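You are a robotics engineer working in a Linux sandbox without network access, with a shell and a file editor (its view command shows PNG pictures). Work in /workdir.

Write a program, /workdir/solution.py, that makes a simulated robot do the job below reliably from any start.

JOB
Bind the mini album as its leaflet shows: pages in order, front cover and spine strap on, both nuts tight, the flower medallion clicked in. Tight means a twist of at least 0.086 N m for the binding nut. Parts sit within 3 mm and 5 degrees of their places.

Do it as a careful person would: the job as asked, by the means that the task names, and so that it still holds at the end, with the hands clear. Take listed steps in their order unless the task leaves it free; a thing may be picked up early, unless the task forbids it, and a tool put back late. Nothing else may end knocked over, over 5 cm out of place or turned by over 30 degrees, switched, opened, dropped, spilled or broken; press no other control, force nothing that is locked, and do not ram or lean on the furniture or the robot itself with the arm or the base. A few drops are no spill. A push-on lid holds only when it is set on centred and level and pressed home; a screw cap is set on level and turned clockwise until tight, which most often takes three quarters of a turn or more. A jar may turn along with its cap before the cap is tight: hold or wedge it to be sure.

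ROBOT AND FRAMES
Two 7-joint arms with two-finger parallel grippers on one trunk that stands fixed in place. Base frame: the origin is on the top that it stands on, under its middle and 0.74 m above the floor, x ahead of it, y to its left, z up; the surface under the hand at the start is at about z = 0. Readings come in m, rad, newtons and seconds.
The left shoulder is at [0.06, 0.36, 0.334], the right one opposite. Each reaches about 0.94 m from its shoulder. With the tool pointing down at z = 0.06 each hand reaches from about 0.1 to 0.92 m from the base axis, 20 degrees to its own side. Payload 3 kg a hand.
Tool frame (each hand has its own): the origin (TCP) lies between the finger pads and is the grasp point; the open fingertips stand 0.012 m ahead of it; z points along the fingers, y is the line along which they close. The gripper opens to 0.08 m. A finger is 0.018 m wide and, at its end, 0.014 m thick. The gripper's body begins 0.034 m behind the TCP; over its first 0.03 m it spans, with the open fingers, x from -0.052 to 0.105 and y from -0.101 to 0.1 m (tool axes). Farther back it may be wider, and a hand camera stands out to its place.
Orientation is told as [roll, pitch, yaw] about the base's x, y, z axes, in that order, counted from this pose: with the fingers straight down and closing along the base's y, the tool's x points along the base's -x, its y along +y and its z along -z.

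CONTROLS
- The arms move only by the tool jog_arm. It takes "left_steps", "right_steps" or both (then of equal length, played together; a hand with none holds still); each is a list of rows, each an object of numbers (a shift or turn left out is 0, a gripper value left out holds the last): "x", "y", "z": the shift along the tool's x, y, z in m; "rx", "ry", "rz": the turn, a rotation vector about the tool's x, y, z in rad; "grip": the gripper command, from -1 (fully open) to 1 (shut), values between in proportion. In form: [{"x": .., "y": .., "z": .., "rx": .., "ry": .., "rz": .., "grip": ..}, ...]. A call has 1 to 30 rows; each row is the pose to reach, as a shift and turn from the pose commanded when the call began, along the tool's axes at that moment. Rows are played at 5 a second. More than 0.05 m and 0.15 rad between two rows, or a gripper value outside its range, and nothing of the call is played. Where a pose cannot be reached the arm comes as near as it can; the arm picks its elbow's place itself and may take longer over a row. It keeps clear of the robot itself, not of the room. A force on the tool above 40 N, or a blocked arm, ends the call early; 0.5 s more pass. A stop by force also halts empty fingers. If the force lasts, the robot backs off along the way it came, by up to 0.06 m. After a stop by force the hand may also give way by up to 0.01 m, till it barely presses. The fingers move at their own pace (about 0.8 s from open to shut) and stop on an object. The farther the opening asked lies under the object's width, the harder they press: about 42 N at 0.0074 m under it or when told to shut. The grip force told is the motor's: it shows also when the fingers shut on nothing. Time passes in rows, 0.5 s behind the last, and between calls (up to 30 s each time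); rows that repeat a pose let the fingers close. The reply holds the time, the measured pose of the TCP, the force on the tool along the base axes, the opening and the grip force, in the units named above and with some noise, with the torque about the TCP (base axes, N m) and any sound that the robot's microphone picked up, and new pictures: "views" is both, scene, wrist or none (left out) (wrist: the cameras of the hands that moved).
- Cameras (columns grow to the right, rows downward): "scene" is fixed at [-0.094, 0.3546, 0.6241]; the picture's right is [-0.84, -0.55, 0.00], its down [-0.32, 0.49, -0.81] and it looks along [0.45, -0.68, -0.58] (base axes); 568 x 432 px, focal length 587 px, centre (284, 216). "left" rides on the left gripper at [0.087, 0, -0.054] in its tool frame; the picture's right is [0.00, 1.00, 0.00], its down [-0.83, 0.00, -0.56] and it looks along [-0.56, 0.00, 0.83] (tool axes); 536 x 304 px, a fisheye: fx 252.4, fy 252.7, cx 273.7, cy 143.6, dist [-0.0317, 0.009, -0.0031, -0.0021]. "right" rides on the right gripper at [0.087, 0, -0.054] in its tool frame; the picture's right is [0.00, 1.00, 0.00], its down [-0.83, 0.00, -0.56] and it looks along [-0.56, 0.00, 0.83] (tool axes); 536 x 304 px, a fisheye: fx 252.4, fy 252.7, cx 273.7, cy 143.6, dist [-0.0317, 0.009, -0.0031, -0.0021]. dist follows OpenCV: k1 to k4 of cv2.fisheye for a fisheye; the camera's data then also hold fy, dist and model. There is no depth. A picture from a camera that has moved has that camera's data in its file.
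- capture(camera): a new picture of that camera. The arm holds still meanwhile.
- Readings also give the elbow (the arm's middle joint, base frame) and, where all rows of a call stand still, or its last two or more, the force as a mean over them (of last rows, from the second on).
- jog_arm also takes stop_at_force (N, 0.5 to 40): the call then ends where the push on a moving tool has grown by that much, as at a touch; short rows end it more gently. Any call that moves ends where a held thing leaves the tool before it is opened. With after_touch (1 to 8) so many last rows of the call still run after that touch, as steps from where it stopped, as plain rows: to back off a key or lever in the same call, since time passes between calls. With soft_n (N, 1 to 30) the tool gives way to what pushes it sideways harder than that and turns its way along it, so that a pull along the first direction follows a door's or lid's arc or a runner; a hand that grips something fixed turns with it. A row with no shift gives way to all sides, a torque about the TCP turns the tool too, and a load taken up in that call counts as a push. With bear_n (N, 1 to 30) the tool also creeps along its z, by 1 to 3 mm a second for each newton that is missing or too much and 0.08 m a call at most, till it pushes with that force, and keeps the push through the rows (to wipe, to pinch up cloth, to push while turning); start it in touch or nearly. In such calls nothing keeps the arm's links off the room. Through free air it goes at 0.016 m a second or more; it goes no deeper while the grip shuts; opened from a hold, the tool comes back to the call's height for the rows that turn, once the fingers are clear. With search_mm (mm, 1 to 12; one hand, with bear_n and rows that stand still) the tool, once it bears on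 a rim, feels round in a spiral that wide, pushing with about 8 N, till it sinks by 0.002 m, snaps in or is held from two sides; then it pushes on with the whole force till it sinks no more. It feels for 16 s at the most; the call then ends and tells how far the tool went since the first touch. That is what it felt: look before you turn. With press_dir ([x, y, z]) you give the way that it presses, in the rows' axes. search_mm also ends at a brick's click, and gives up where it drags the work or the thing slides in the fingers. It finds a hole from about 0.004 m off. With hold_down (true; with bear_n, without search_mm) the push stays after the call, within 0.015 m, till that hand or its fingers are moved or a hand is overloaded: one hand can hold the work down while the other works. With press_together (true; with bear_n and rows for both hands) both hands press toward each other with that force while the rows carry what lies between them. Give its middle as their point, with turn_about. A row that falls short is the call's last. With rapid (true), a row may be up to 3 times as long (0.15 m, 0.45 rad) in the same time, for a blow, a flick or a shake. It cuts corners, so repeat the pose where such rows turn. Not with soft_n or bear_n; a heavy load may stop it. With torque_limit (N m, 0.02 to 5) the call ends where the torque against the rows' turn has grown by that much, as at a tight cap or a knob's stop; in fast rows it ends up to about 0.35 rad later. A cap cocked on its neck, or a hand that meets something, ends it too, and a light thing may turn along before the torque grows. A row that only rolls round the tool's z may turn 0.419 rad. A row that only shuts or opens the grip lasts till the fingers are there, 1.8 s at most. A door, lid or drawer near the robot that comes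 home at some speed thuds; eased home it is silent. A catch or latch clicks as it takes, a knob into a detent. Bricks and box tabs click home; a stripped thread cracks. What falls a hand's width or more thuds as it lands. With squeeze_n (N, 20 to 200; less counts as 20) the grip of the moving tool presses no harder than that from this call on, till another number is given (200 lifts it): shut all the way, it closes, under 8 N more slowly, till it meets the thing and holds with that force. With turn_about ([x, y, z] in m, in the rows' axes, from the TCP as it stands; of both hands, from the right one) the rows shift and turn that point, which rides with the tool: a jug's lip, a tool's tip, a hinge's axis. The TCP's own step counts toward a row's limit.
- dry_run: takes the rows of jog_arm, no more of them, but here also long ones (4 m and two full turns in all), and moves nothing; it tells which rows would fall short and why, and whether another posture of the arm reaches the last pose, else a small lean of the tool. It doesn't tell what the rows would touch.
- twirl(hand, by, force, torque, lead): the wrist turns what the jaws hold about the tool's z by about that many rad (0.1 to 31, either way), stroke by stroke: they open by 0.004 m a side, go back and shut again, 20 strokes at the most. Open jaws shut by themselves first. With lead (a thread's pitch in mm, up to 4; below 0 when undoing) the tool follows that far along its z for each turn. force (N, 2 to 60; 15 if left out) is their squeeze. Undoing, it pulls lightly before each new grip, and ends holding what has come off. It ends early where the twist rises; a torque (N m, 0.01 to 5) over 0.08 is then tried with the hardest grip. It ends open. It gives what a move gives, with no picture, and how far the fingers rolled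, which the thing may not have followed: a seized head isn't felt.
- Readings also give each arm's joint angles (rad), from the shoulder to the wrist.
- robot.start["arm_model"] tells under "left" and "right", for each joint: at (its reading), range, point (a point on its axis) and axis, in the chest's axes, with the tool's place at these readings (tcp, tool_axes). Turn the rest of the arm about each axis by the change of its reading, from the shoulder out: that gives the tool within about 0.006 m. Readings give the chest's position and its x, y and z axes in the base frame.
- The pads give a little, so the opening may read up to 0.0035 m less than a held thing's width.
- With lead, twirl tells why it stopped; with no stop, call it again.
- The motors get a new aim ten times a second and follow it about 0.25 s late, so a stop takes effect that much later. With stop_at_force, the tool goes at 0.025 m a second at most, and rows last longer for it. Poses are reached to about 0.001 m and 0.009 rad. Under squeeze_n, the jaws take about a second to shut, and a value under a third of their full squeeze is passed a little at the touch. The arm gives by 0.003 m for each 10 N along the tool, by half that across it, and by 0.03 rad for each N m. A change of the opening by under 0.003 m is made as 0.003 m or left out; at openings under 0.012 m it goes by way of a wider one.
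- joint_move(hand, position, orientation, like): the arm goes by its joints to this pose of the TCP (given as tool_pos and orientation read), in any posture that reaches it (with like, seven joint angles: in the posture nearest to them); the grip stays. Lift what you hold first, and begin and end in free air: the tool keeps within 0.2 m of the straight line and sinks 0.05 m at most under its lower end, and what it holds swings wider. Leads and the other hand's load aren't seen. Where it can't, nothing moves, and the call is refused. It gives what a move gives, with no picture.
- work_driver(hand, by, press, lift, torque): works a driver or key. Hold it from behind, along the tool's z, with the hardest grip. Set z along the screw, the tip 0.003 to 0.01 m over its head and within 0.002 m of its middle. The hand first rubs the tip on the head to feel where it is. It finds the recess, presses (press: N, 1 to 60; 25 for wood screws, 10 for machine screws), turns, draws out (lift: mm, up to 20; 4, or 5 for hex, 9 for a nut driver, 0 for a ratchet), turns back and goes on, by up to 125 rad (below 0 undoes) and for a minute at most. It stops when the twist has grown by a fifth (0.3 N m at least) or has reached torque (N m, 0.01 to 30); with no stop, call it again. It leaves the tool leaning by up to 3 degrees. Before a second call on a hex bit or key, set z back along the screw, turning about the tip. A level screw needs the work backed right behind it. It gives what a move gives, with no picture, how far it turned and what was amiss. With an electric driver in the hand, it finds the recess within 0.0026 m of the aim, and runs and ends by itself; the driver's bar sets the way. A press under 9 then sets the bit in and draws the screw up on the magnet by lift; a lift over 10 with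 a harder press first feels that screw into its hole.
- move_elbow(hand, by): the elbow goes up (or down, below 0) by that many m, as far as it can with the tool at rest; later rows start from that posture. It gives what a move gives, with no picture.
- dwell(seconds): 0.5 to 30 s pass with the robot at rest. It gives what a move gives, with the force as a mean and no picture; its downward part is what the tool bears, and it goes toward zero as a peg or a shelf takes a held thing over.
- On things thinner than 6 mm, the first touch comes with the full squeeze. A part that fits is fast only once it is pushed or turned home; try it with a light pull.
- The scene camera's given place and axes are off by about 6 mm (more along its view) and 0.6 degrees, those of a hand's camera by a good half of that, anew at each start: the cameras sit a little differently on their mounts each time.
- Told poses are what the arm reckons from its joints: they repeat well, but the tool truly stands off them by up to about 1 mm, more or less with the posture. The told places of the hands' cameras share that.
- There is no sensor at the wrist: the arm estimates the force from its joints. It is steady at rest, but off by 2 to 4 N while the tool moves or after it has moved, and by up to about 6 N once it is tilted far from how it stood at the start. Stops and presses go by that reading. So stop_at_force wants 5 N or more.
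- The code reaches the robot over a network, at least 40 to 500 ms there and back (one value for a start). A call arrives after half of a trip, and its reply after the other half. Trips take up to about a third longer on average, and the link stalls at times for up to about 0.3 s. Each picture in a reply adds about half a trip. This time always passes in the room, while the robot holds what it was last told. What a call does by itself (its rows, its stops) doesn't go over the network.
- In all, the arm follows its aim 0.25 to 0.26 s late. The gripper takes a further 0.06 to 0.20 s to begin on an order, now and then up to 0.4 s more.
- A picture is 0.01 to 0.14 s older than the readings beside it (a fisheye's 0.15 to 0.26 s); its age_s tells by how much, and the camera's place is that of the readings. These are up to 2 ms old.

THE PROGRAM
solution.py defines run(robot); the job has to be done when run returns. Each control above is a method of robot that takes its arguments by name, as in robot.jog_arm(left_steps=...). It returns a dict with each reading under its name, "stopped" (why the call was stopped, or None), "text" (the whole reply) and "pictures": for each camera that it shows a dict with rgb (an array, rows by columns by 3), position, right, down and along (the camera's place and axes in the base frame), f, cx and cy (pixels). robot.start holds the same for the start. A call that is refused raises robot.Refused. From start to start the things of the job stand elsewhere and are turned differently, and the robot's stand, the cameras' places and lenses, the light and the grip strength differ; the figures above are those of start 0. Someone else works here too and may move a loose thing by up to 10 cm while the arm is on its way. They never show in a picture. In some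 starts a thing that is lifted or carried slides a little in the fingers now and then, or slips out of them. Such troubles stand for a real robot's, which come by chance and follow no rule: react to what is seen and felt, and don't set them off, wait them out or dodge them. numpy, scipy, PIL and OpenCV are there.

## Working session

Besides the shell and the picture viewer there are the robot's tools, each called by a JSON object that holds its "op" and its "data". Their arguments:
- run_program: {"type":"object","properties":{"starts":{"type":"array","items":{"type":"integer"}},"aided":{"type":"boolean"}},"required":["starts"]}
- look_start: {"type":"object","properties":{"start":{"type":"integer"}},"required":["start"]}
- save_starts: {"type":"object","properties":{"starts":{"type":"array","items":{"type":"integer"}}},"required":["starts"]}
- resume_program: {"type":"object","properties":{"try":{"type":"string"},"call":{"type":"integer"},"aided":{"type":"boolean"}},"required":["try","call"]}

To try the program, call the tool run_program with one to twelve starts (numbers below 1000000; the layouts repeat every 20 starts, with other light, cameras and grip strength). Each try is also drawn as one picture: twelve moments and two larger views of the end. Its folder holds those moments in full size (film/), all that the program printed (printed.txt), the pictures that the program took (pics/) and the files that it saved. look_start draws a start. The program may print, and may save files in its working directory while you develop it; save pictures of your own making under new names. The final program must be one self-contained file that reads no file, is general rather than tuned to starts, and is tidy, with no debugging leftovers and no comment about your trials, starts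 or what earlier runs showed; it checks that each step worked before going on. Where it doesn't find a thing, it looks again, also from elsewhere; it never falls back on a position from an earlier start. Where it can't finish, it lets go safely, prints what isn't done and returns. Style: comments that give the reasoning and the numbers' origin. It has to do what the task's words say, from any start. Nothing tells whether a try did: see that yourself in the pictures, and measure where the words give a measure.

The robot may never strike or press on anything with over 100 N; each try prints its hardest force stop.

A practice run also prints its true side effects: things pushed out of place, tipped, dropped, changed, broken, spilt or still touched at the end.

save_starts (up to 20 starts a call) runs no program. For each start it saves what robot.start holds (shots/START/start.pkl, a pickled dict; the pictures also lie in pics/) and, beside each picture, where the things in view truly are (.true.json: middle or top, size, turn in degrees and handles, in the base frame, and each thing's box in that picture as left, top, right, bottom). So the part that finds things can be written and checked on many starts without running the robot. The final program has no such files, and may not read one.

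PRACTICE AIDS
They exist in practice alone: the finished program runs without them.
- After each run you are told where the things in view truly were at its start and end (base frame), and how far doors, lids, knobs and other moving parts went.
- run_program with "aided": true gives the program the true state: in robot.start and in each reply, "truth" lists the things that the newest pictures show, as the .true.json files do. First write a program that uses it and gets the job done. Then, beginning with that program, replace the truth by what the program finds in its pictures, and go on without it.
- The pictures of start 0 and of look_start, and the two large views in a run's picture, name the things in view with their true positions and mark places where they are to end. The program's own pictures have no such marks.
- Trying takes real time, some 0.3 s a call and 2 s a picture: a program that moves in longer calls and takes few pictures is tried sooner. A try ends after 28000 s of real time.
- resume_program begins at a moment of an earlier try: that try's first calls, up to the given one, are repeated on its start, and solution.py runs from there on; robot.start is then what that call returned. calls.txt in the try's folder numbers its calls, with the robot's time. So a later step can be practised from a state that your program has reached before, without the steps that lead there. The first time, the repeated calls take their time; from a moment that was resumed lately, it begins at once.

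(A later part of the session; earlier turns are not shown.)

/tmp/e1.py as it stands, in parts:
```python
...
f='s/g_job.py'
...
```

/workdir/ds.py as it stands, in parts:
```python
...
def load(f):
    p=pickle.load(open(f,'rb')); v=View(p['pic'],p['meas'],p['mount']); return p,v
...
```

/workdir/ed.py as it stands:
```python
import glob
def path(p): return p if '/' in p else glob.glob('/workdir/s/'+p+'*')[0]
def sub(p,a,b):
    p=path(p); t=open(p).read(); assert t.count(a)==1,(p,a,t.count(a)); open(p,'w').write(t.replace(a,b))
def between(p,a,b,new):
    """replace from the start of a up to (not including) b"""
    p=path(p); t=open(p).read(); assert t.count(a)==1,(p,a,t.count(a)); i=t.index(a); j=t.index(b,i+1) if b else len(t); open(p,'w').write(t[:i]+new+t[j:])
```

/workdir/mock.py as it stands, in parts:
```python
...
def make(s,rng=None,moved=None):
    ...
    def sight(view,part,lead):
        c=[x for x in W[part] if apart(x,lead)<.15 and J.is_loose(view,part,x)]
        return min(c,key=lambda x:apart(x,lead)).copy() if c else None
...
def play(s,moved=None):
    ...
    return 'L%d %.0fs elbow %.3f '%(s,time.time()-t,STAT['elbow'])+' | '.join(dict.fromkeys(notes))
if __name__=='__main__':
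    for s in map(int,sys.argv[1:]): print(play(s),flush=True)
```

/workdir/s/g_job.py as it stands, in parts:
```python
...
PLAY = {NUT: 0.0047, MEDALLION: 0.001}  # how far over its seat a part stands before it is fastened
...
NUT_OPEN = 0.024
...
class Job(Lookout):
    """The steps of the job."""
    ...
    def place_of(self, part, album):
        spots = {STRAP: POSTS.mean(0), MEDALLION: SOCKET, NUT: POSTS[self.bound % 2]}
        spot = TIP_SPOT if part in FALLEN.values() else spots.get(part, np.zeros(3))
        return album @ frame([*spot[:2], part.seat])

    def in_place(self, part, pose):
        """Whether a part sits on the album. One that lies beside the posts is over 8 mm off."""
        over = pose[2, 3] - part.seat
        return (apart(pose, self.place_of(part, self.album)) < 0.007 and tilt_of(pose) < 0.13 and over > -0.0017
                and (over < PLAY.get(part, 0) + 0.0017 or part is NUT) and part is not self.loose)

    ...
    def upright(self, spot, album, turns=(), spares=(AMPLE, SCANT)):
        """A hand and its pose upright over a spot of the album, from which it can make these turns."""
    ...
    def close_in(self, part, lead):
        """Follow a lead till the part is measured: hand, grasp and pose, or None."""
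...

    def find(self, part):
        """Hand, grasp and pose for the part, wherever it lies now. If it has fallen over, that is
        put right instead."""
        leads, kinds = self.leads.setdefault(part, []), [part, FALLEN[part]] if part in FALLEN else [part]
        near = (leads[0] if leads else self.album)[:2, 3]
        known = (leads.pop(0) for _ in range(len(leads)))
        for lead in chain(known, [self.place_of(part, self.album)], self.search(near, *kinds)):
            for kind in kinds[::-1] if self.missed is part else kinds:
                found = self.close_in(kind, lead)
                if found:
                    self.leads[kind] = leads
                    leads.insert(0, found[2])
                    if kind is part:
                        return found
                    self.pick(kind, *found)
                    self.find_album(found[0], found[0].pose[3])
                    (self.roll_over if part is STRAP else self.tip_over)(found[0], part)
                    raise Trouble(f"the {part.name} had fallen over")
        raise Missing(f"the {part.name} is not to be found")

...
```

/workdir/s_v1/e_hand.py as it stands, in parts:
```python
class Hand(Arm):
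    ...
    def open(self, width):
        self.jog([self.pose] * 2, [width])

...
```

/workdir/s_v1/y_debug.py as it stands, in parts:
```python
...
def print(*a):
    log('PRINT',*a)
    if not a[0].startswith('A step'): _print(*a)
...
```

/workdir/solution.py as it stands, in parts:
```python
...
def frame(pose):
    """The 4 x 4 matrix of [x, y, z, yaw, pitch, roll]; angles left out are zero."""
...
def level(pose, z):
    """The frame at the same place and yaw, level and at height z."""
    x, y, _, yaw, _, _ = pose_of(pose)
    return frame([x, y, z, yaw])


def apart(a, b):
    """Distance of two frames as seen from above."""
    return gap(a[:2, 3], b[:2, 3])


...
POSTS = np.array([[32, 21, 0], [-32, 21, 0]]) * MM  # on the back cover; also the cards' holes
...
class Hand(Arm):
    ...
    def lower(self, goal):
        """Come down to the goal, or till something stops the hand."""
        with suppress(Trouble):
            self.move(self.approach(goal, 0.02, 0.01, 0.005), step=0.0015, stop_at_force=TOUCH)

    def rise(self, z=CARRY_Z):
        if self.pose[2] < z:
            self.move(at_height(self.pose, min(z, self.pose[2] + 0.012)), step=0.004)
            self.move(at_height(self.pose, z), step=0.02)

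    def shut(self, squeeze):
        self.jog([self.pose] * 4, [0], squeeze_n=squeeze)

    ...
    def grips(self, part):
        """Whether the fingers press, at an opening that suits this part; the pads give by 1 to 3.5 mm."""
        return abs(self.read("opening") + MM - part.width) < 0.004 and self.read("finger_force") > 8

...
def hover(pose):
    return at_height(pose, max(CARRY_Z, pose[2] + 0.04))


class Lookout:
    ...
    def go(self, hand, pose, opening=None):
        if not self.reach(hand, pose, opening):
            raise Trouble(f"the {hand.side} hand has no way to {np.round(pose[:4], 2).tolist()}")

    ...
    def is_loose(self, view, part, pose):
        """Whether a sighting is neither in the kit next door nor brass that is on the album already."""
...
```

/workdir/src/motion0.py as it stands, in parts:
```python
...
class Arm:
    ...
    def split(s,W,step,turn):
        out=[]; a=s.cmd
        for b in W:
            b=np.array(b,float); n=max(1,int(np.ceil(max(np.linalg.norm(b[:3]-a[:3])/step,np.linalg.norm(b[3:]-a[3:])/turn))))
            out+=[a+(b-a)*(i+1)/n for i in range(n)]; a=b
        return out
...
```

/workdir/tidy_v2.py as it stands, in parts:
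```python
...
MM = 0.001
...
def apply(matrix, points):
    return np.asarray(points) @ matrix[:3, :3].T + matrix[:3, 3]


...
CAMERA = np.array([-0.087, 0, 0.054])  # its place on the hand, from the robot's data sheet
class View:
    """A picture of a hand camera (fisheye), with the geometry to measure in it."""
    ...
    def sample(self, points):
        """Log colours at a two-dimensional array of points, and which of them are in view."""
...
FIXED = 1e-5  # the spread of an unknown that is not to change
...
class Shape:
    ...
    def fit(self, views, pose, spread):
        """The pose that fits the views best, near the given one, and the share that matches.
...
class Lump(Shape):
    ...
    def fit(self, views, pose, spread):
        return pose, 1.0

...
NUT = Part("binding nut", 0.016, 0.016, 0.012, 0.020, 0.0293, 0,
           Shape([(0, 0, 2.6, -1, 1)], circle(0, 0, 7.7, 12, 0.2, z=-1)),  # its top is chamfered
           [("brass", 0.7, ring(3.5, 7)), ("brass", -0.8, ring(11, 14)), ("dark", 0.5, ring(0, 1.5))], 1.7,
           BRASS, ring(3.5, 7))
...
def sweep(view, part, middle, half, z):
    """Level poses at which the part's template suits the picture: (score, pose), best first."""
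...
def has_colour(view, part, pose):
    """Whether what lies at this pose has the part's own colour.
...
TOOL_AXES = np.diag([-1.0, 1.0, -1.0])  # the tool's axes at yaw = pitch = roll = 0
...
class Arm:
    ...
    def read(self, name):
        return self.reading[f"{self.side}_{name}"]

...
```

{"op": "run_program", "data": {"starts": [634,635,636,632,633]}}

```text
start 634: the program ran to its end; ended at 2687 s after 2332 calls; force stops 0; side effects: none; picture: runs/064_start634/film.png
truly, at the start (base frame, m): album back cover middle [0.23, -0.324, 0.012], turned 176.0 degrees; album page middle [0.417, -0.516, 0.017], turned -93.0 degrees; album page middle [0.437, -0.165, 0.017], turned -93.0 degrees; album page middle [0.422, -0.428, 0.017], turned -93.0 degrees; album page middle [0.432, -0.252, 0.017], turned -93.0 degrees; album front cover middle [0.427, -0.34, 0.018], turned -93.0 degrees; spine strap middle [0.244, -0.139, 0.021], turned -63.0 degrees; binding nut middle [0.223, -0.507, 0.014], turned 168.0 degrees; binding nut middle [0.219, -0.536, 0.014], turned 76.0 degrees; flower medallion middle [0.267, -0.183, 0.02], turned -63.0 degrees; brush glue middle [0.445, -0.03, 0.068], turned -90.0 degrees; navy card back middle [0.452, 0.04, 0.019], turned -90.0 degrees; nut board middle [0.225, -0.512, 0.004], turned -104.0 degrees; inked core middle [0.38, -0.03, 0.02], turned -90.0 degrees; album leaflet middle [0.614, -0.282, 0.133], turned -92.0 degrees; charm leaflet middle [0.634, 0.21, 0.133], turned -90.0 degrees
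truly, at the end (base frame, m): album back cover middle [0.326, -0.247, 0.012], turned 160.0 degrees; album page middle [0.326, -0.248, 0.004], turned 161.0 degrees; album page middle [0.326, -0.248, 0.007], turned 161.0 degrees; album page middle [0.326, -0.248, 0.009], turned 161.0 degrees; album page middle [0.326, -0.248, 0.012], turned 161.0 degrees; album front cover middle [0.326, -0.248, 0.014], turned 160.0 degrees; spine strap middle [0.346, -0.255, 0.02], turned 160.0 degrees; binding nut middle [0.335, -0.285, 0.023], turned 125.0 degrees; binding nut middle [0.319, -0.246, 0.023], turned -153.0 degrees; flower medallion middle [0.265, -0.178, 0.02], turned -61.0 degrees
A step did not work out: the binding nut lies beside its place
A step did not work out: the hand met something on its way down
A step did not work out: the right hand has no way to [0.32, -0.29, 0.07, 1.75]
A step did not work out: the hand met something on its way down
A step did not work out: the album is not where it was
A step did not work out: the fingers have no room round the binding nut
A step did not work out: the fingers have no room round the binding nut
A step did not work out: the hand met something on its way down
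A step did not work out: the album is not where it was
A step did not work out: the album is not where it was
A step did not work out: the hand met something on its way down
A step did not work out: the nut has not gone down to the strap
Nut 1 is tight at about 0.13 N m.
A step did not work out: the binding nut is not to be found
A step did not work out: the right hand has no way to [0.31, -0.25, 0.07, 1.79]
A step did not work out: the right hand has no way to [0.31, -0.25, 0.07, 1.79]
A step did not work out: the right hand has no way to [0.31, -0.25, 0.07, 1.79]
A step did not work out: the fingers have no room round the fallen binding nut
A step did not work out: the fingers have no room round the fallen binding nut
A step did not work out: the right hand has no way to [0.31, -0.25, 0.07, 1.77]
A step did not work out: the fingers have no room round the fallen binding nut
A step did not work out: the fingers missed the fallen binding nut
A step did not work out: the fingers have no room round the fallen binding nut
A step did not work out: the fingers have no room round the fallen binding nut
Giving up, as too many attempts have failed. Not done: second nut, flower medallion

start 635: the program ran to its end; ended at 1185 s after 830 calls; force stops 0; side effects: none; picture: runs/064_start635/film.png
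truly, at the start (base frame, m): album back cover middle [0.292, -0.173, 0.012], turned -95.0 degrees; album page middle [0.436, -0.34, 0.017], turned -90.0 degrees; album page middle [0.438, 0.012, 0.017], turned -90.0 degrees; album page middle [0.436, -0.252, 0.017], turned -90.0 degrees; album page middle [0.437, -0.076, 0.017], turned -90.0 degrees; album front cover middle [0.437, -0.164, 0.018], turned -90.0 degrees; spine strap middle [0.153, -0.031, 0.021], turned -86.0 degrees; binding nut middle [0.197, -0.255, 0.014], turned 109.0 degrees; binding nut middle [0.204, -0.305, 0.014], turned 39.0 degrees; flower medallion middle [0.166, -0.071, 0.018], turned 80.0 degrees; album leaflet middle [0.613, -0.113, 0.133], turned -86.0 degrees; brush glue middle [0.445, 0.17, 0.068], turned -90.0 degrees; inked core middle [0.38, 0.17, 0.02], turned -90.0 degrees; navy card back middle [0.452, 0.24, 0.019], turned -90.0 degrees; right layer board middle [0.375, 0.205, 0.022], turned -90.0 degrees; page board middle [0.437, -0.164, 0.008], turned -90.0 degrees
truly, at the end (base frame, m): album back cover middle [0.293, -0.176, 0.012], turned -96.0 degrees; album page middle [0.294, -0.176, 0.004], turned -96.0 degrees; album page middle [0.293, -0.175, 0.007], turned -96.0 degrees; album page middle [0.294, -0.175, 0.009], turned -96.0 degrees; album page middle [0.293, -0.176, 0.012], turned -96.0 degrees; album front cover middle [0.293, -0.175, 0.014], turned -96.0 degrees; spine strap middle [0.296, -0.155, 0.02], turned -96.0 degrees; binding nut middle [0.327, -0.158, 0.023], turned 96.0 degrees; binding nut middle [0.264, -0.152, 0.023], turned 34.0 degrees; flower medallion middle [0.292, -0.183, 0.02], turned -38.0 degrees
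Nut 1 is tight at about 0.13 N m.
Nut 2 is tight at about 0.16 N m.
The album is bound.

start 636: the program ran to its end; ended at 1168 s after 809 calls; force stops 0; side effects: none; picture: runs/064_start636/film.png
truly, at the start (base frame, m): album back cover middle [0.278, -0.112, 0.012], turned -99.0 degrees; album page middle [0.444, -0.34, 0.017], turned -86.0 degrees; album page middle [0.418, 0.011, 0.017], turned -86.0 degrees; album page middle [0.438, -0.252, 0.017], turned -86.0 degrees; album page middle [0.425, -0.076, 0.017], turned -86.0 degrees; album front cover middle [0.431, -0.164, 0.018], turned -86.0 degrees; spine strap middle [0.247, 0.048, 0.021], turned -86.0 degrees; binding nut middle [0.3, -0.232, 0.014], turned 66.0 degrees; binding nut middle [0.28, -0.277, 0.014], turned 66.0 degrees; flower medallion middle [0.243, -0.015, 0.017], turned -27.0 degrees; album leaflet middle [0.63, -0.045, 0.133], turned -91.0 degrees; brush glue middle [0.445, 0.17, 0.068], turned -90.0 degrees; inked core middle [0.38, 0.17, 0.02], turned -90.0 degrees; navy card back middle [0.452, 0.24, 0.019], turned -90.0 degrees; right layer board middle [0.375, 0.205, 0.022], turned -90.0 degrees; picture disc middle [0.38, 0.24, 0.019], turned -90.0 degrees
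truly, at the end (base frame, m): album back cover middle [0.276, -0.114, 0.012], turned -98.0 degrees; album page middle [0.276, -0.114, 0.004], turned -98.0 degrees; album page middle [0.276, -0.114, 0.007], turned -98.0 degrees; album page middle [0.276, -0.114, 0.009], turned -98.0 degrees; album page middle [0.276, -0.114, 0.012], turned -98.0 degrees; album front cover middle [0.276, -0.114, 0.014], turned -98.0 degrees; spine strap middle [0.279, -0.093, 0.02], turned -98.0 degrees; binding nut middle [0.31, -0.098, 0.023], turned 57.0 degrees; binding nut middle [0.247, -0.089, 0.023], turned 63.0 degrees; flower medallion middle [0.274, -0.122, 0.02], turned -30.0 degrees
Nut 1 is tight at about 0.21 N m.
Nut 2 is tight at about 0.17 N m.
The album is bound.

start 632: the program ran to its end; ended at 1314 s after 918 calls; force stops 0; side effects: none; picture: runs/064_start632/film.png
truly, at the start (base frame, m): album back cover middle [0.128, -0.079, 0.012], turned 162.0 degrees; album page middle [0.323, -0.248, 0.017], turned -91.0 degrees; album page middle [0.331, 0.104, 0.017], turned -91.0 degrees; album page middle [0.325, -0.16, 0.017], turned -91.0 degrees; album page middle [0.329, 0.016, 0.017], turned -91.0 degrees; album front cover middle [0.327, -0.072, 0.018], turned -91.0 degrees; spine strap middle [0.188, 0.117, 0.021], turned -110.0 degrees; binding nut middle [0.18, -0.228, 0.014], turned 16.0 degrees; binding nut middle [0.197, -0.262, 0.014], turned 87.0 degrees; flower medallion middle [0.171, 0.07, 0.02], turned -110.0 degrees; album leaflet middle [0.501, -0.03, 0.133], turned -89.0 degrees; brush glue middle [0.345, 0.22, 0.068], turned -90.0 degrees; page board middle [0.327, -0.072, 0.008], turned -91.0 degrees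; navy card back middle [0.352, 0.29, 0.019], turned -90.0 degrees; charm leaflet middle [0.534, 0.46, 0.133], turned -90.0 degrees; inked core middle [0.28, 0.22, 0.02], turned -90.0 degrees
truly, at the end (base frame, m): album back cover middle [0.126, -0.069, 0.012], turned 167.0 degrees; album page middle [0.126, -0.07, 0.004], turned 167.0 degrees; album page middle [0.126, -0.07, 0.007], turned 167.0 degrees; album page middle [0.126, -0.07, 0.009], turned 167.0 degrees; album page middle [0.126, -0.069, 0.012], turned 167.0 degrees; album front cover middle [0.126, -0.069, 0.014], turned 167.0 degrees; spine strap middle [0.147, -0.074, 0.02], turned -13.0 degrees; binding nut middle [0.154, -0.043, 0.023], turned 8.0 degrees; binding nut middle [0.139, -0.105, 0.023], turned 92.0 degrees; flower medallion middle [0.119, -0.068, 0.02], turned -48.0 degrees; charm leaflet middle [0.534, 0.46, 0.133], turned -90.0 degrees; brush glue middle [0.345, 0.22, 0.068], turned -90.0 degrees
Nut 1 is tight at about 0.13 N m.
Nut 2 is tight at about 0.18 N m.
A step did not work out: the medallion does not find its hole
The album is bound.

start 633: the program ran to its end; ended at 1445 s after 891 calls; force stops 0; side effects: none; picture: runs/064_start633/film.png
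truly, at the start (base frame, m): album back cover middle [0.179, -0.071, 0.012], turned 108.0 degrees; album page middle [0.382, -0.241, 0.017], turned -88.0 degrees; album page middle [0.372, 0.111, 0.017], turned -88.0 degrees; album page middle [0.379, -0.153, 0.017], turned -88.0 degrees; album page middle [0.375, 0.023, 0.017], turned -88.0 degrees; album front cover middle [0.377, -0.065, 0.018], turned -88.0 degrees; spine strap middle [0.203, 0.09, 0.021], turned -116.0 degrees; binding nut middle [0.143, -0.167, 0.014], turned 67.0 degrees; binding nut middle [0.11, -0.225, 0.014], turned 55.0 degrees; flower medallion middle [0.181, 0.046, 0.02], turned -116.0 degrees; album leaflet middle [0.568, -0.03, 0.133], turned -88.0 degrees; brush glue middle [0.395, 0.22, 0.068], turned -90.0 degrees; navy card back middle [0.402, 0.29, 0.019], turned -90.0 degrees; inked core middle [0.33, 0.22, 0.02], turned -90.0 degrees; page board middle [0.377, -0.065, 0.008], turned -88.0 degrees; right layer board middle [0.325, 0.255, 0.022], turned -90.0 degrees
truly, at the end (base frame, m): album back cover middle [0.177, -0.071, 0.012], turned 103.0 degrees; album page middle [0.176, -0.071, 0.004], turned 102.0 degrees; album page middle [0.177, -0.071, 0.007], turned 103.0 degrees; album page middle [0.177, -0.071, 0.009], turned 102.0 degrees; album page middle [0.176, -0.072, 0.012], turned 102.0 degrees; album front cover middle [0.177, -0.072, 0.014], turned 102.0 degrees; spine strap middle [0.182, -0.092, 0.02], turned -78.0 degrees; binding nut middle [0.212, -0.085, 0.023], turned 60.0 degrees; binding nut middle [0.15, -0.099, 0.023], turned 51.0 degrees; flower medallion middle [0.175, -0.064, 0.02], turned -163.0 degrees; brush glue middle [0.395, 0.22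, 0.068], turned -90.0 degrees
A step did not work out: the left hand stopped on its way (stopped in row 3 (left hand): the arm was blocked (arm near the robot's body); the commanded pose is now the measured one)
Nut 1 is tight at about 0.16 N m.
Nut 2 is tight at about 0.14 N m.
The album is bound.
```

```bash
cd /workdir; cmp solution.py tidy_v2.py && echo same
```

```text
same
```

```bash
cd /workdir; python - <<'EOF'
import glob,cv2,json,numpy as np,os
d='runs/064_start634'
fs=sorted(glob.glob(d+'/pics/*t.png'),key=lambda f:int(os.path.basename(f).split('_')[0]))
print(len(fs)); print(json.load(open(fs[70][:-3]+'json')))
ims=[]
for k in range(62,98):
    im=cv2.imread(fs[k])[:,90:460]; im=cv2.resize(im,(296,243)); j=json.load(open(fs[k][:-3]+'json'))
    cv2.putText(im,'%d %s %s'%(k,os.path.basename(fs[k])[:-4],np.round(np.array(j['position'])*1000).astype(int).tolist()),(2,14),0,.42,(0,255,255),1); ims.append(im)
cv2.imwrite('/tmp/o.png',np.vstack([np.hstack(ims[i:i+6]) for i in range(0,36,6)]))
EOF
```

```text
465
{'position': [0.3099, -0.2417, 0.1351], 'right': [0.9029, 0.4299, -0.0006], 'down': [0.3559, -0.7464, 0.5624], 'along': [0.2414, -0.5079, -0.8269], 'f': 252.4, 'cx': 273.7, 'cy': 143.6, 'fy': 252.7, 'dist': [-0.0317, 0.009, -0.0031, -0.0021], 'model': 'fisheye', 'age_s': 0.201}
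```

View /tmp/o.png

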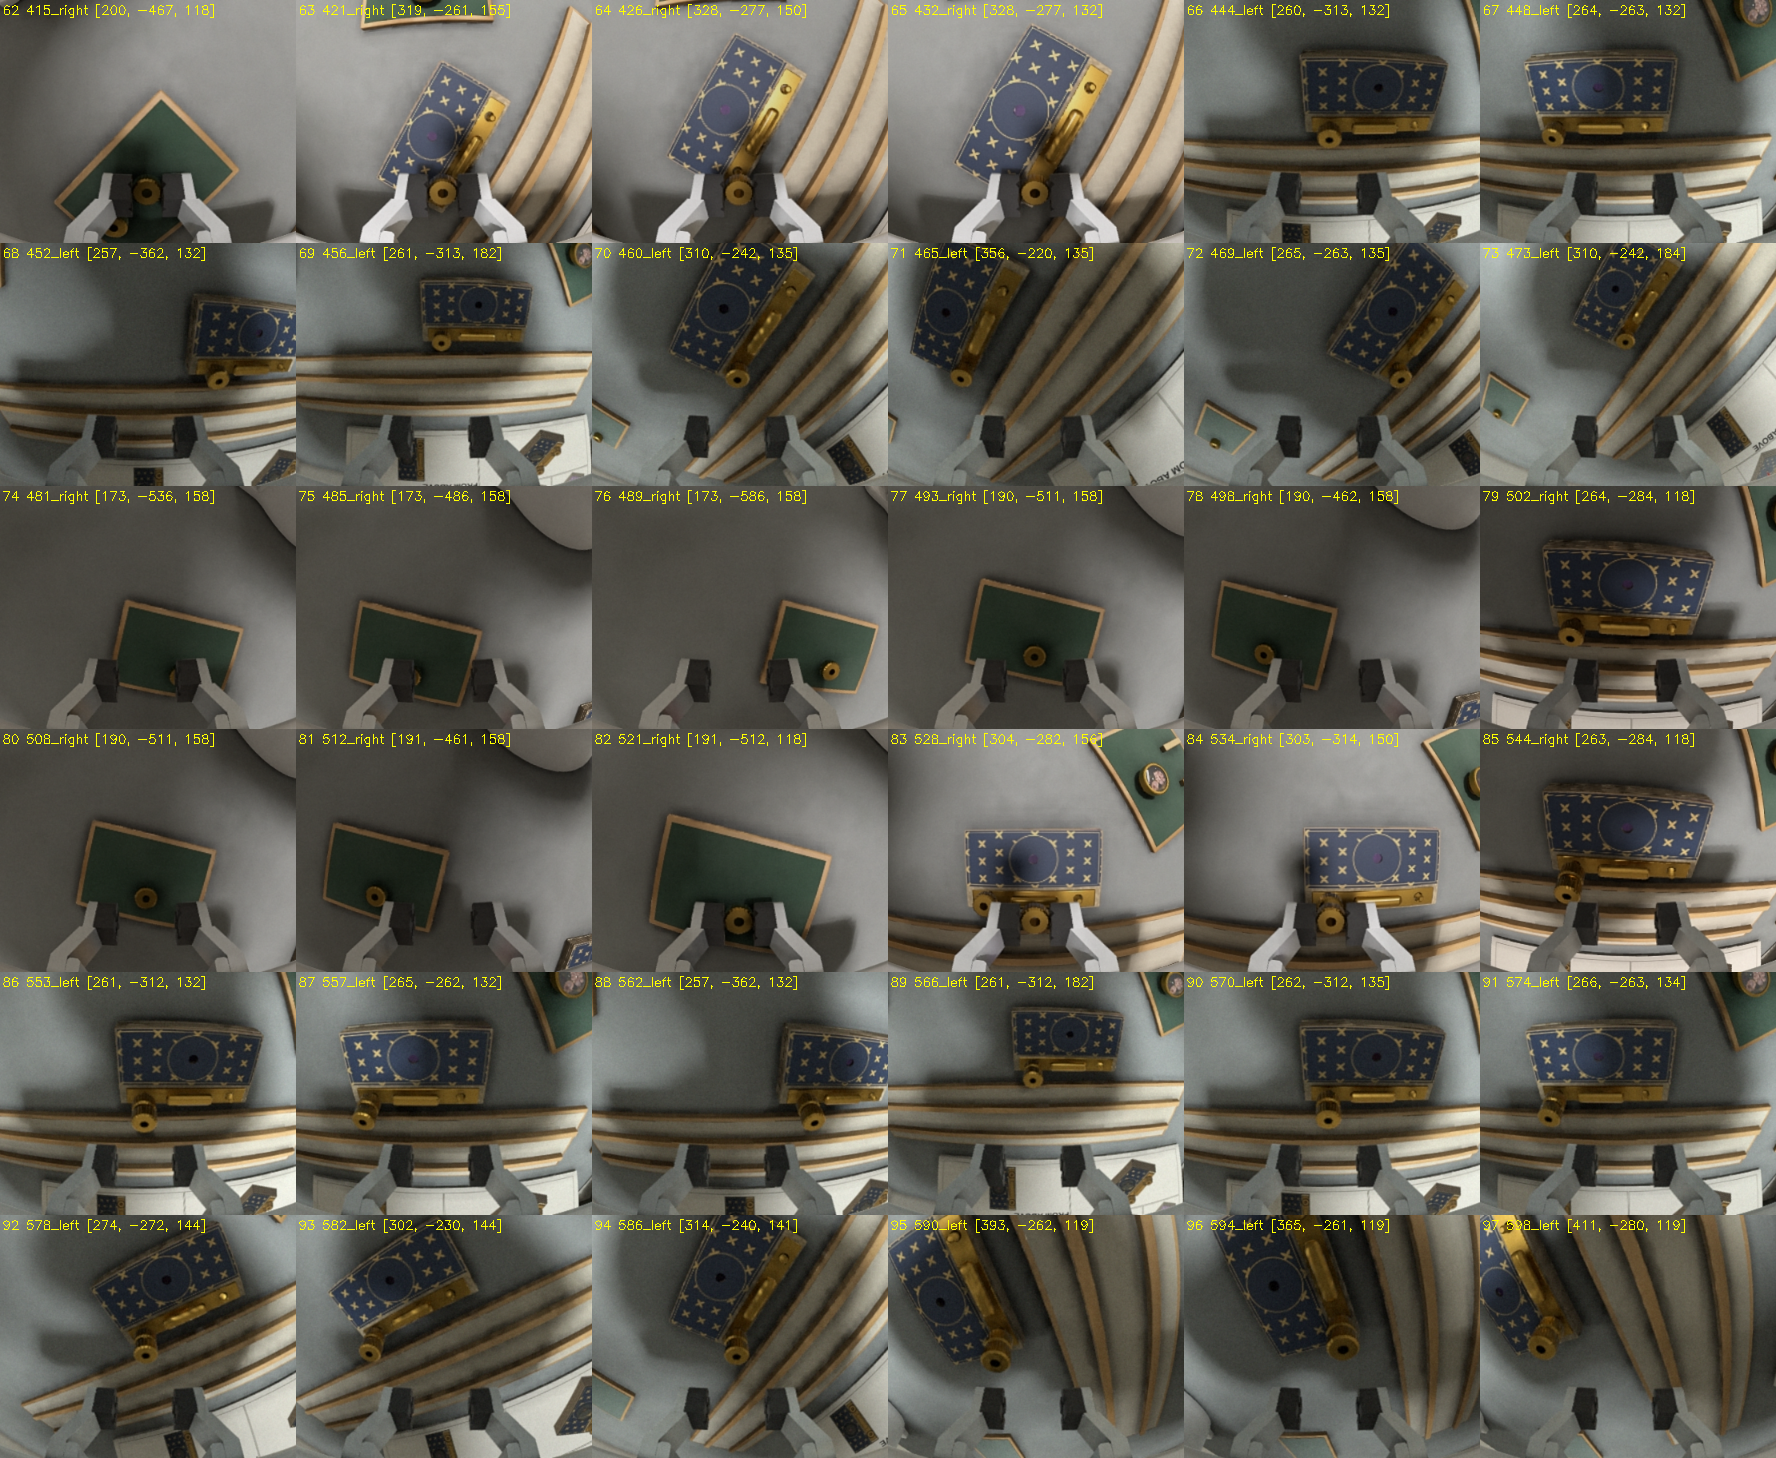

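```bash
cd /workdir && cat > t64.py <<'EOF'
import glob,os,json,sys
exec(open('tidy_v2.py').read())
from PIL import Image
def view(f):
    j=json.load(open(f[:-3]+'json')); j['rgb']=np.array(Image.open(f).convert('RGB'))
    ax=np.array([j['right'],j['down'],j['along']]).T
    cam=np.array([[0,1,0],[-.83,0,-.56],[-.56,0,.83]]).T; R=Rotation.from_matrix(ax@cam.T@TOOL_AXES)
    pose=np.r_[np.array(j['position'])-R.apply(CAMERA),R.as_euler('ZYX')]
    return View(j,pose,np.zeros(6))
d='runs/064_start634'
fs=sorted(glob.glob(d+'/pics/*t.png'),key=lambda f:int(os.path.basename(f).split('_')[0]))
for k in (66,67,68,69,70,71,72,73,79):
    v=view(fs[k]); out=[]
    for score,g in sweep(v,NUT,(.345,-.32),(.1,.1),.034):
        p,share=NUT.shape.fit([v],g,[.005,.005,FIXED,FIXED,FIXED,FIXED])
        sh,seen=v.sample(apply(p,np.pad(NUT.field*MM,[(0,0),(0,1)]))[None])
        out.append('%s sc %.2f sh %.2f tint %s %s'%(np.round(p[:2,3]*1000).tolist(),score,share,np.round(np.median(-np.diff(sh[seen]),axis=0),2),has_colour(v,NUT,p)))
    print(k,' | '.join(out))
EOF
python t64.py
```

```text
66 [336.0, -318.0] sc 0.78 sh 0.77 tint [0.28 0.73] True | [337.0, -282.0] sc 0.74 sh 0.77 tint [0.28 0.74] True | [335.0, -300.0] sc 0.74 sh 0.85 tint [0.28 0.75] True
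67 [347.0, -320.0] sc 0.77 sh 1.00 tint [0.26 0.71] True | [339.0, -256.0] sc 0.75 sh 0.77 tint [0.26 0.71] True | [335.0, -291.0] sc 0.73 sh 0.54 tint [0.28 0.75] True | [337.0, -317.0] sc 0.72 sh 0.46 tint [0.26 0.69] True
68 [335.0, -264.0] sc 0.79 sh 0.69 tint [0.08 0.08] False | [334.0, -303.0] sc 0.78 sh 0.54 tint [0.27 0.72] True | [332.0, -326.0] sc 0.77 sh 0.85 tint [0.28 0.67] True | [336.0, -286.0] sc 0.76 sh 0.62 tint [0.26 0.69] True
69 [338.0, -324.0] sc 0.79 sh 0.38 tint [0.27 0.69] True | [347.0, -321.0] sc 0.77 sh 0.92 tint [0.26 0.7 ] True | [339.0, -290.0] sc 0.74 sh 0.62 tint [0.27 0.74] True
70 [346.0, -320.0] sc 0.99 sh 1.00 tint [0.26 0.71] True | [344.0, -251.0] sc 0.80 sh 0.54 tint [0.25 0.71] True | [339.0, -295.0] sc 0.77 sh 0.46 tint [0.26 0.71] True | [338.0, -313.0] sc 0.75 sh 0.85 tint [0.25 0.62] True
71 [346.0, -320.0] sc 1.05 sh 1.00 tint [0.25 0.7 ] True | [348.0, -297.0] sc 0.88 sh 0.92 tint [0.32 0.74] True | [348.0, -310.0] sc 0.76 sh 0.46 tint [0.27 0.69] True | [352.0, -247.0] sc 0.74 sh 0.62 tint [0.26 0.73] True
72 [336.0, -317.0] sc 0.83 sh 0.69 tint [0.27 0.71] True | [336.0, -274.0] sc 0.82 sh 0.69 tint [0.27 0.74] True | [346.0, -320.0] sc 0.81 sh 1.00 tint [0.25 0.68] True | [334.0, -296.0] sc 0.79 sh 0.77 tint [0.27 0.74] True
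73 [345.0, -320.0] sc 1.02 sh 0.92 tint [0.26 0.71] True | [347.0, -252.0] sc 0.84 sh 0.62 tint [0.26 0.73] True
79 [337.0, -318.0] sc 0.81 sh 0.46 tint [0.26 0.65] True | [338.0, -259.0] sc 0.79 sh 0.69 tint [0.26 0.71] True | [335.0, -277.0] sc 0.75 sh 0.69 tint [0.26 0.71] True | [335.0, -293.0] sc 0.73 sh 0.62 tint [0.27 0.76] True
```

```bash
cd /workdir && cp -r s s_v2 && cat > /tmp/e5.py <<'EOF'
from ed import *
f='s/g_job.py'
sub(f,'''    def find(self, part):
''','''    def feel_nut(self):
        """Like close_in for the post that is next, but by touch. Against the wooden rails a nut's
        brass hardly shows, and the other nut must not be set on top of it."""
        hand, over = self.upright(POSTS[self.bound], self.album)
        self.go(hand, hover(over), NUT_OPEN)
        hand.lower(over)
        hand.shut(20)
        there = hand.grips(NUT)
        hand.open(NUT_OPEN)
        hand.rise()
        pose = level(self.place_of(NUT, self.album), NUT.seat + PLAY[NUT])
        return (hand, np.linalg.inv(pose) @ frame(over), pose) if there else None

    def find(self, part):
''')
sub(f,'''                found = self.close_in(kind, lead)
                if found:
''','''                found = self.close_in(kind, lead)
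                if not found and kind is NUT and self.in_place(NUT, lead):
                    found = self.feel_nut()
                if found:
''')
EOF
PYTHONPATH=. python /tmp/e5.py; cat s/[a-h]_*.py > tidy_v3.py; cp tidy_v3.py solution.py; awk 'length>120{print FNR": "length}' solution.py; python - <<'EOF' 2>&1 | tail -5
# smoke test: the nut on its post is never seen, so it has to be felt
src=open('mock.py').read().replace("and J.is_loose(view,part,x)]","and J.is_loose(view,part,x) and not (part is NUT and apart(x,J.album)<.045)]").replace("if __name__=='__main__':","if 0:")
exec(src)
f=Job.feel_nut
def g(self):
    r=f(self); sys.stdout.write('felt %s\n'%(r is not None)); return r
Job.feel_nut=g
print(play(14)[:400])
EOF
```

```text
felt True
felt True
L14 7s elbow -0.460 slide [0.1, 0.04, 0.0] | Nut 1 is tight at about 0.16 N m. | Nut 2 is tight at about 0.16 N m. | The album is bound.
```

{"op": "run_program", "data": {"starts": [634,654]}}

```text
start 634: the program ran to its end; ended at 1264 s after 881 calls; force stops 0; side effects: none; picture: runs/065_start634/film.png
truly, at the start (base frame, m): album back cover middle [0.23, -0.324, 0.012], turned 176.0 degrees; album page middle [0.417, -0.516, 0.017], turned -93.0 degrees; album page middle [0.437, -0.165, 0.017], turned -93.0 degrees; album page middle [0.422, -0.428, 0.017], turned -93.0 degrees; album page middle [0.432, -0.252, 0.017], turned -93.0 degrees; album front cover middle [0.427, -0.34, 0.018], turned -93.0 degrees; spine strap middle [0.244, -0.139, 0.021], turned -63.0 degrees; binding nut middle [0.223, -0.507, 0.014], turned 168.0 degrees; binding nut middle [0.219, -0.536, 0.014], turned 76.0 degrees; flower medallion middle [0.267, -0.183, 0.02], turned -63.0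 degrees; brush glue middle [0.445, -0.03, 0.068], turned -90.0 degrees; navy card back middle [0.452, 0.04, 0.019], turned -90.0 degrees; nut board middle [0.225, -0.512, 0.004], turned -104.0 degrees; inked core middle [0.38, -0.03, 0.02], turned -90.0 degrees; album leaflet middle [0.614, -0.282, 0.133], turned -92.0 degrees; charm leaflet middle [0.634, 0.21, 0.133], turned -90.0 degrees
truly, at the end (base frame, m): album back cover middle [0.328, -0.286, 0.012], turned 174.0 degrees; album page middle [0.328, -0.286, 0.004], turned 174.0 degrees; album page middle [0.328, -0.286, 0.007], turned 174.0 degrees; album page middle [0.328, -0.286, 0.009], turned 174.0 degrees; album page middle [0.328, -0.286, 0.012], turned 174.0 degrees; album front cover middle [0.328, -0.286, 0.014], turned 174.0 degrees; spine strap middle [0.349, -0.288, 0.02], turned 174.0 degrees; binding nut middle [0.352, -0.256, 0.023], turned 146.0 degrees; binding nut middle [0.346, -0.32, 0.023], turned 42.0 degrees; flower medallion middle [0.32, -0.285, 0.02], turned -69.0 degrees
Nut 1 is tight at about 0.17 N m.
Nut 2 is tight at about 0.16 N m.
The album is bound.

start 654: the program ran to its end; ended at 1369 s after 907 calls; force stops 0; side effects: none; picture: runs/065_start654/film.png
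truly, at the start (base frame, m): album back cover middle [0.23, -0.324, 0.012], turned 176.0 degrees; album page middle [0.417, -0.516, 0.017], turned -93.0 degrees; album page middle [0.437, -0.165, 0.017], turned -93.0 degrees; album page middle [0.422, -0.428, 0.017], turned -93.0 degrees; album page middle [0.432, -0.252, 0.017], turned -93.0 degrees; album front cover middle [0.427, -0.34, 0.018], turned -93.0 degrees; spine strap middle [0.244, -0.139, 0.021], turned -63.0 degrees; binding nut middle [0.223, -0.507, 0.014], turned 168.0 degrees; binding nut middle [0.219, -0.536, 0.014], turned 76.0 degrees; flower medallion middle [0.267, -0.183, 0.02], turned -63.0 degrees; brush glue middle [0.445, -0.03, 0.068], turned -90.0 degrees; charm leaflet middle [0.634, 0.21, 0.133], turned -90.0 degrees; album leaflet middle [0.614, -0.282, 0.133], turned -92.0 degrees; navy card back middle [0.452, 0.04, 0.019], turned -90.0 degrees; nut board middle [0.225, -0.512, 0.004], turned -104.0 degrees; page board middle [0.427, -0.34, 0.008], turned -93.0 degrees
truly, at the end (base frame, m): album back cover middle [0.331, -0.284, 0.012], turned 174.0 degrees; album page middle [0.331, -0.284, 0.004], turned 173.0 degrees; album page middle [0.331, -0.284, 0.007], turned 173.0 degrees; album page middle [0.331, -0.284, 0.009], turned 173.0 degrees; album page middle [0.331, -0.284, 0.012], turned 173.0 degrees; album front cover middle [0.331, -0.284, 0.014], turned 173.0 degrees; spine strap middle [0.352, -0.286, 0.02], turned 173.0 degrees; binding nut middle [0.348, -0.318, 0.023], turned 147.0 degrees; binding nut middle [0.355, -0.255, 0.023], turned 55.0 degrees; flower medallion middle [0.323, -0.283, 0.02], turned -70.0 degrees
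Nut 1 is tight at about 0.16 N m.
Nut 2 is tight at about 0.18 N m.
The album is bound.
```

```bash
cd /workdir; cmp solution.py tidy_v3.py && cmp solution.py runs/065_start654/solution.py && echo "final = last run"; grep -n "open(\|pickle\|truth" solution.py | grep -v "\.open(\|def open"
```

```text
final = last run
```

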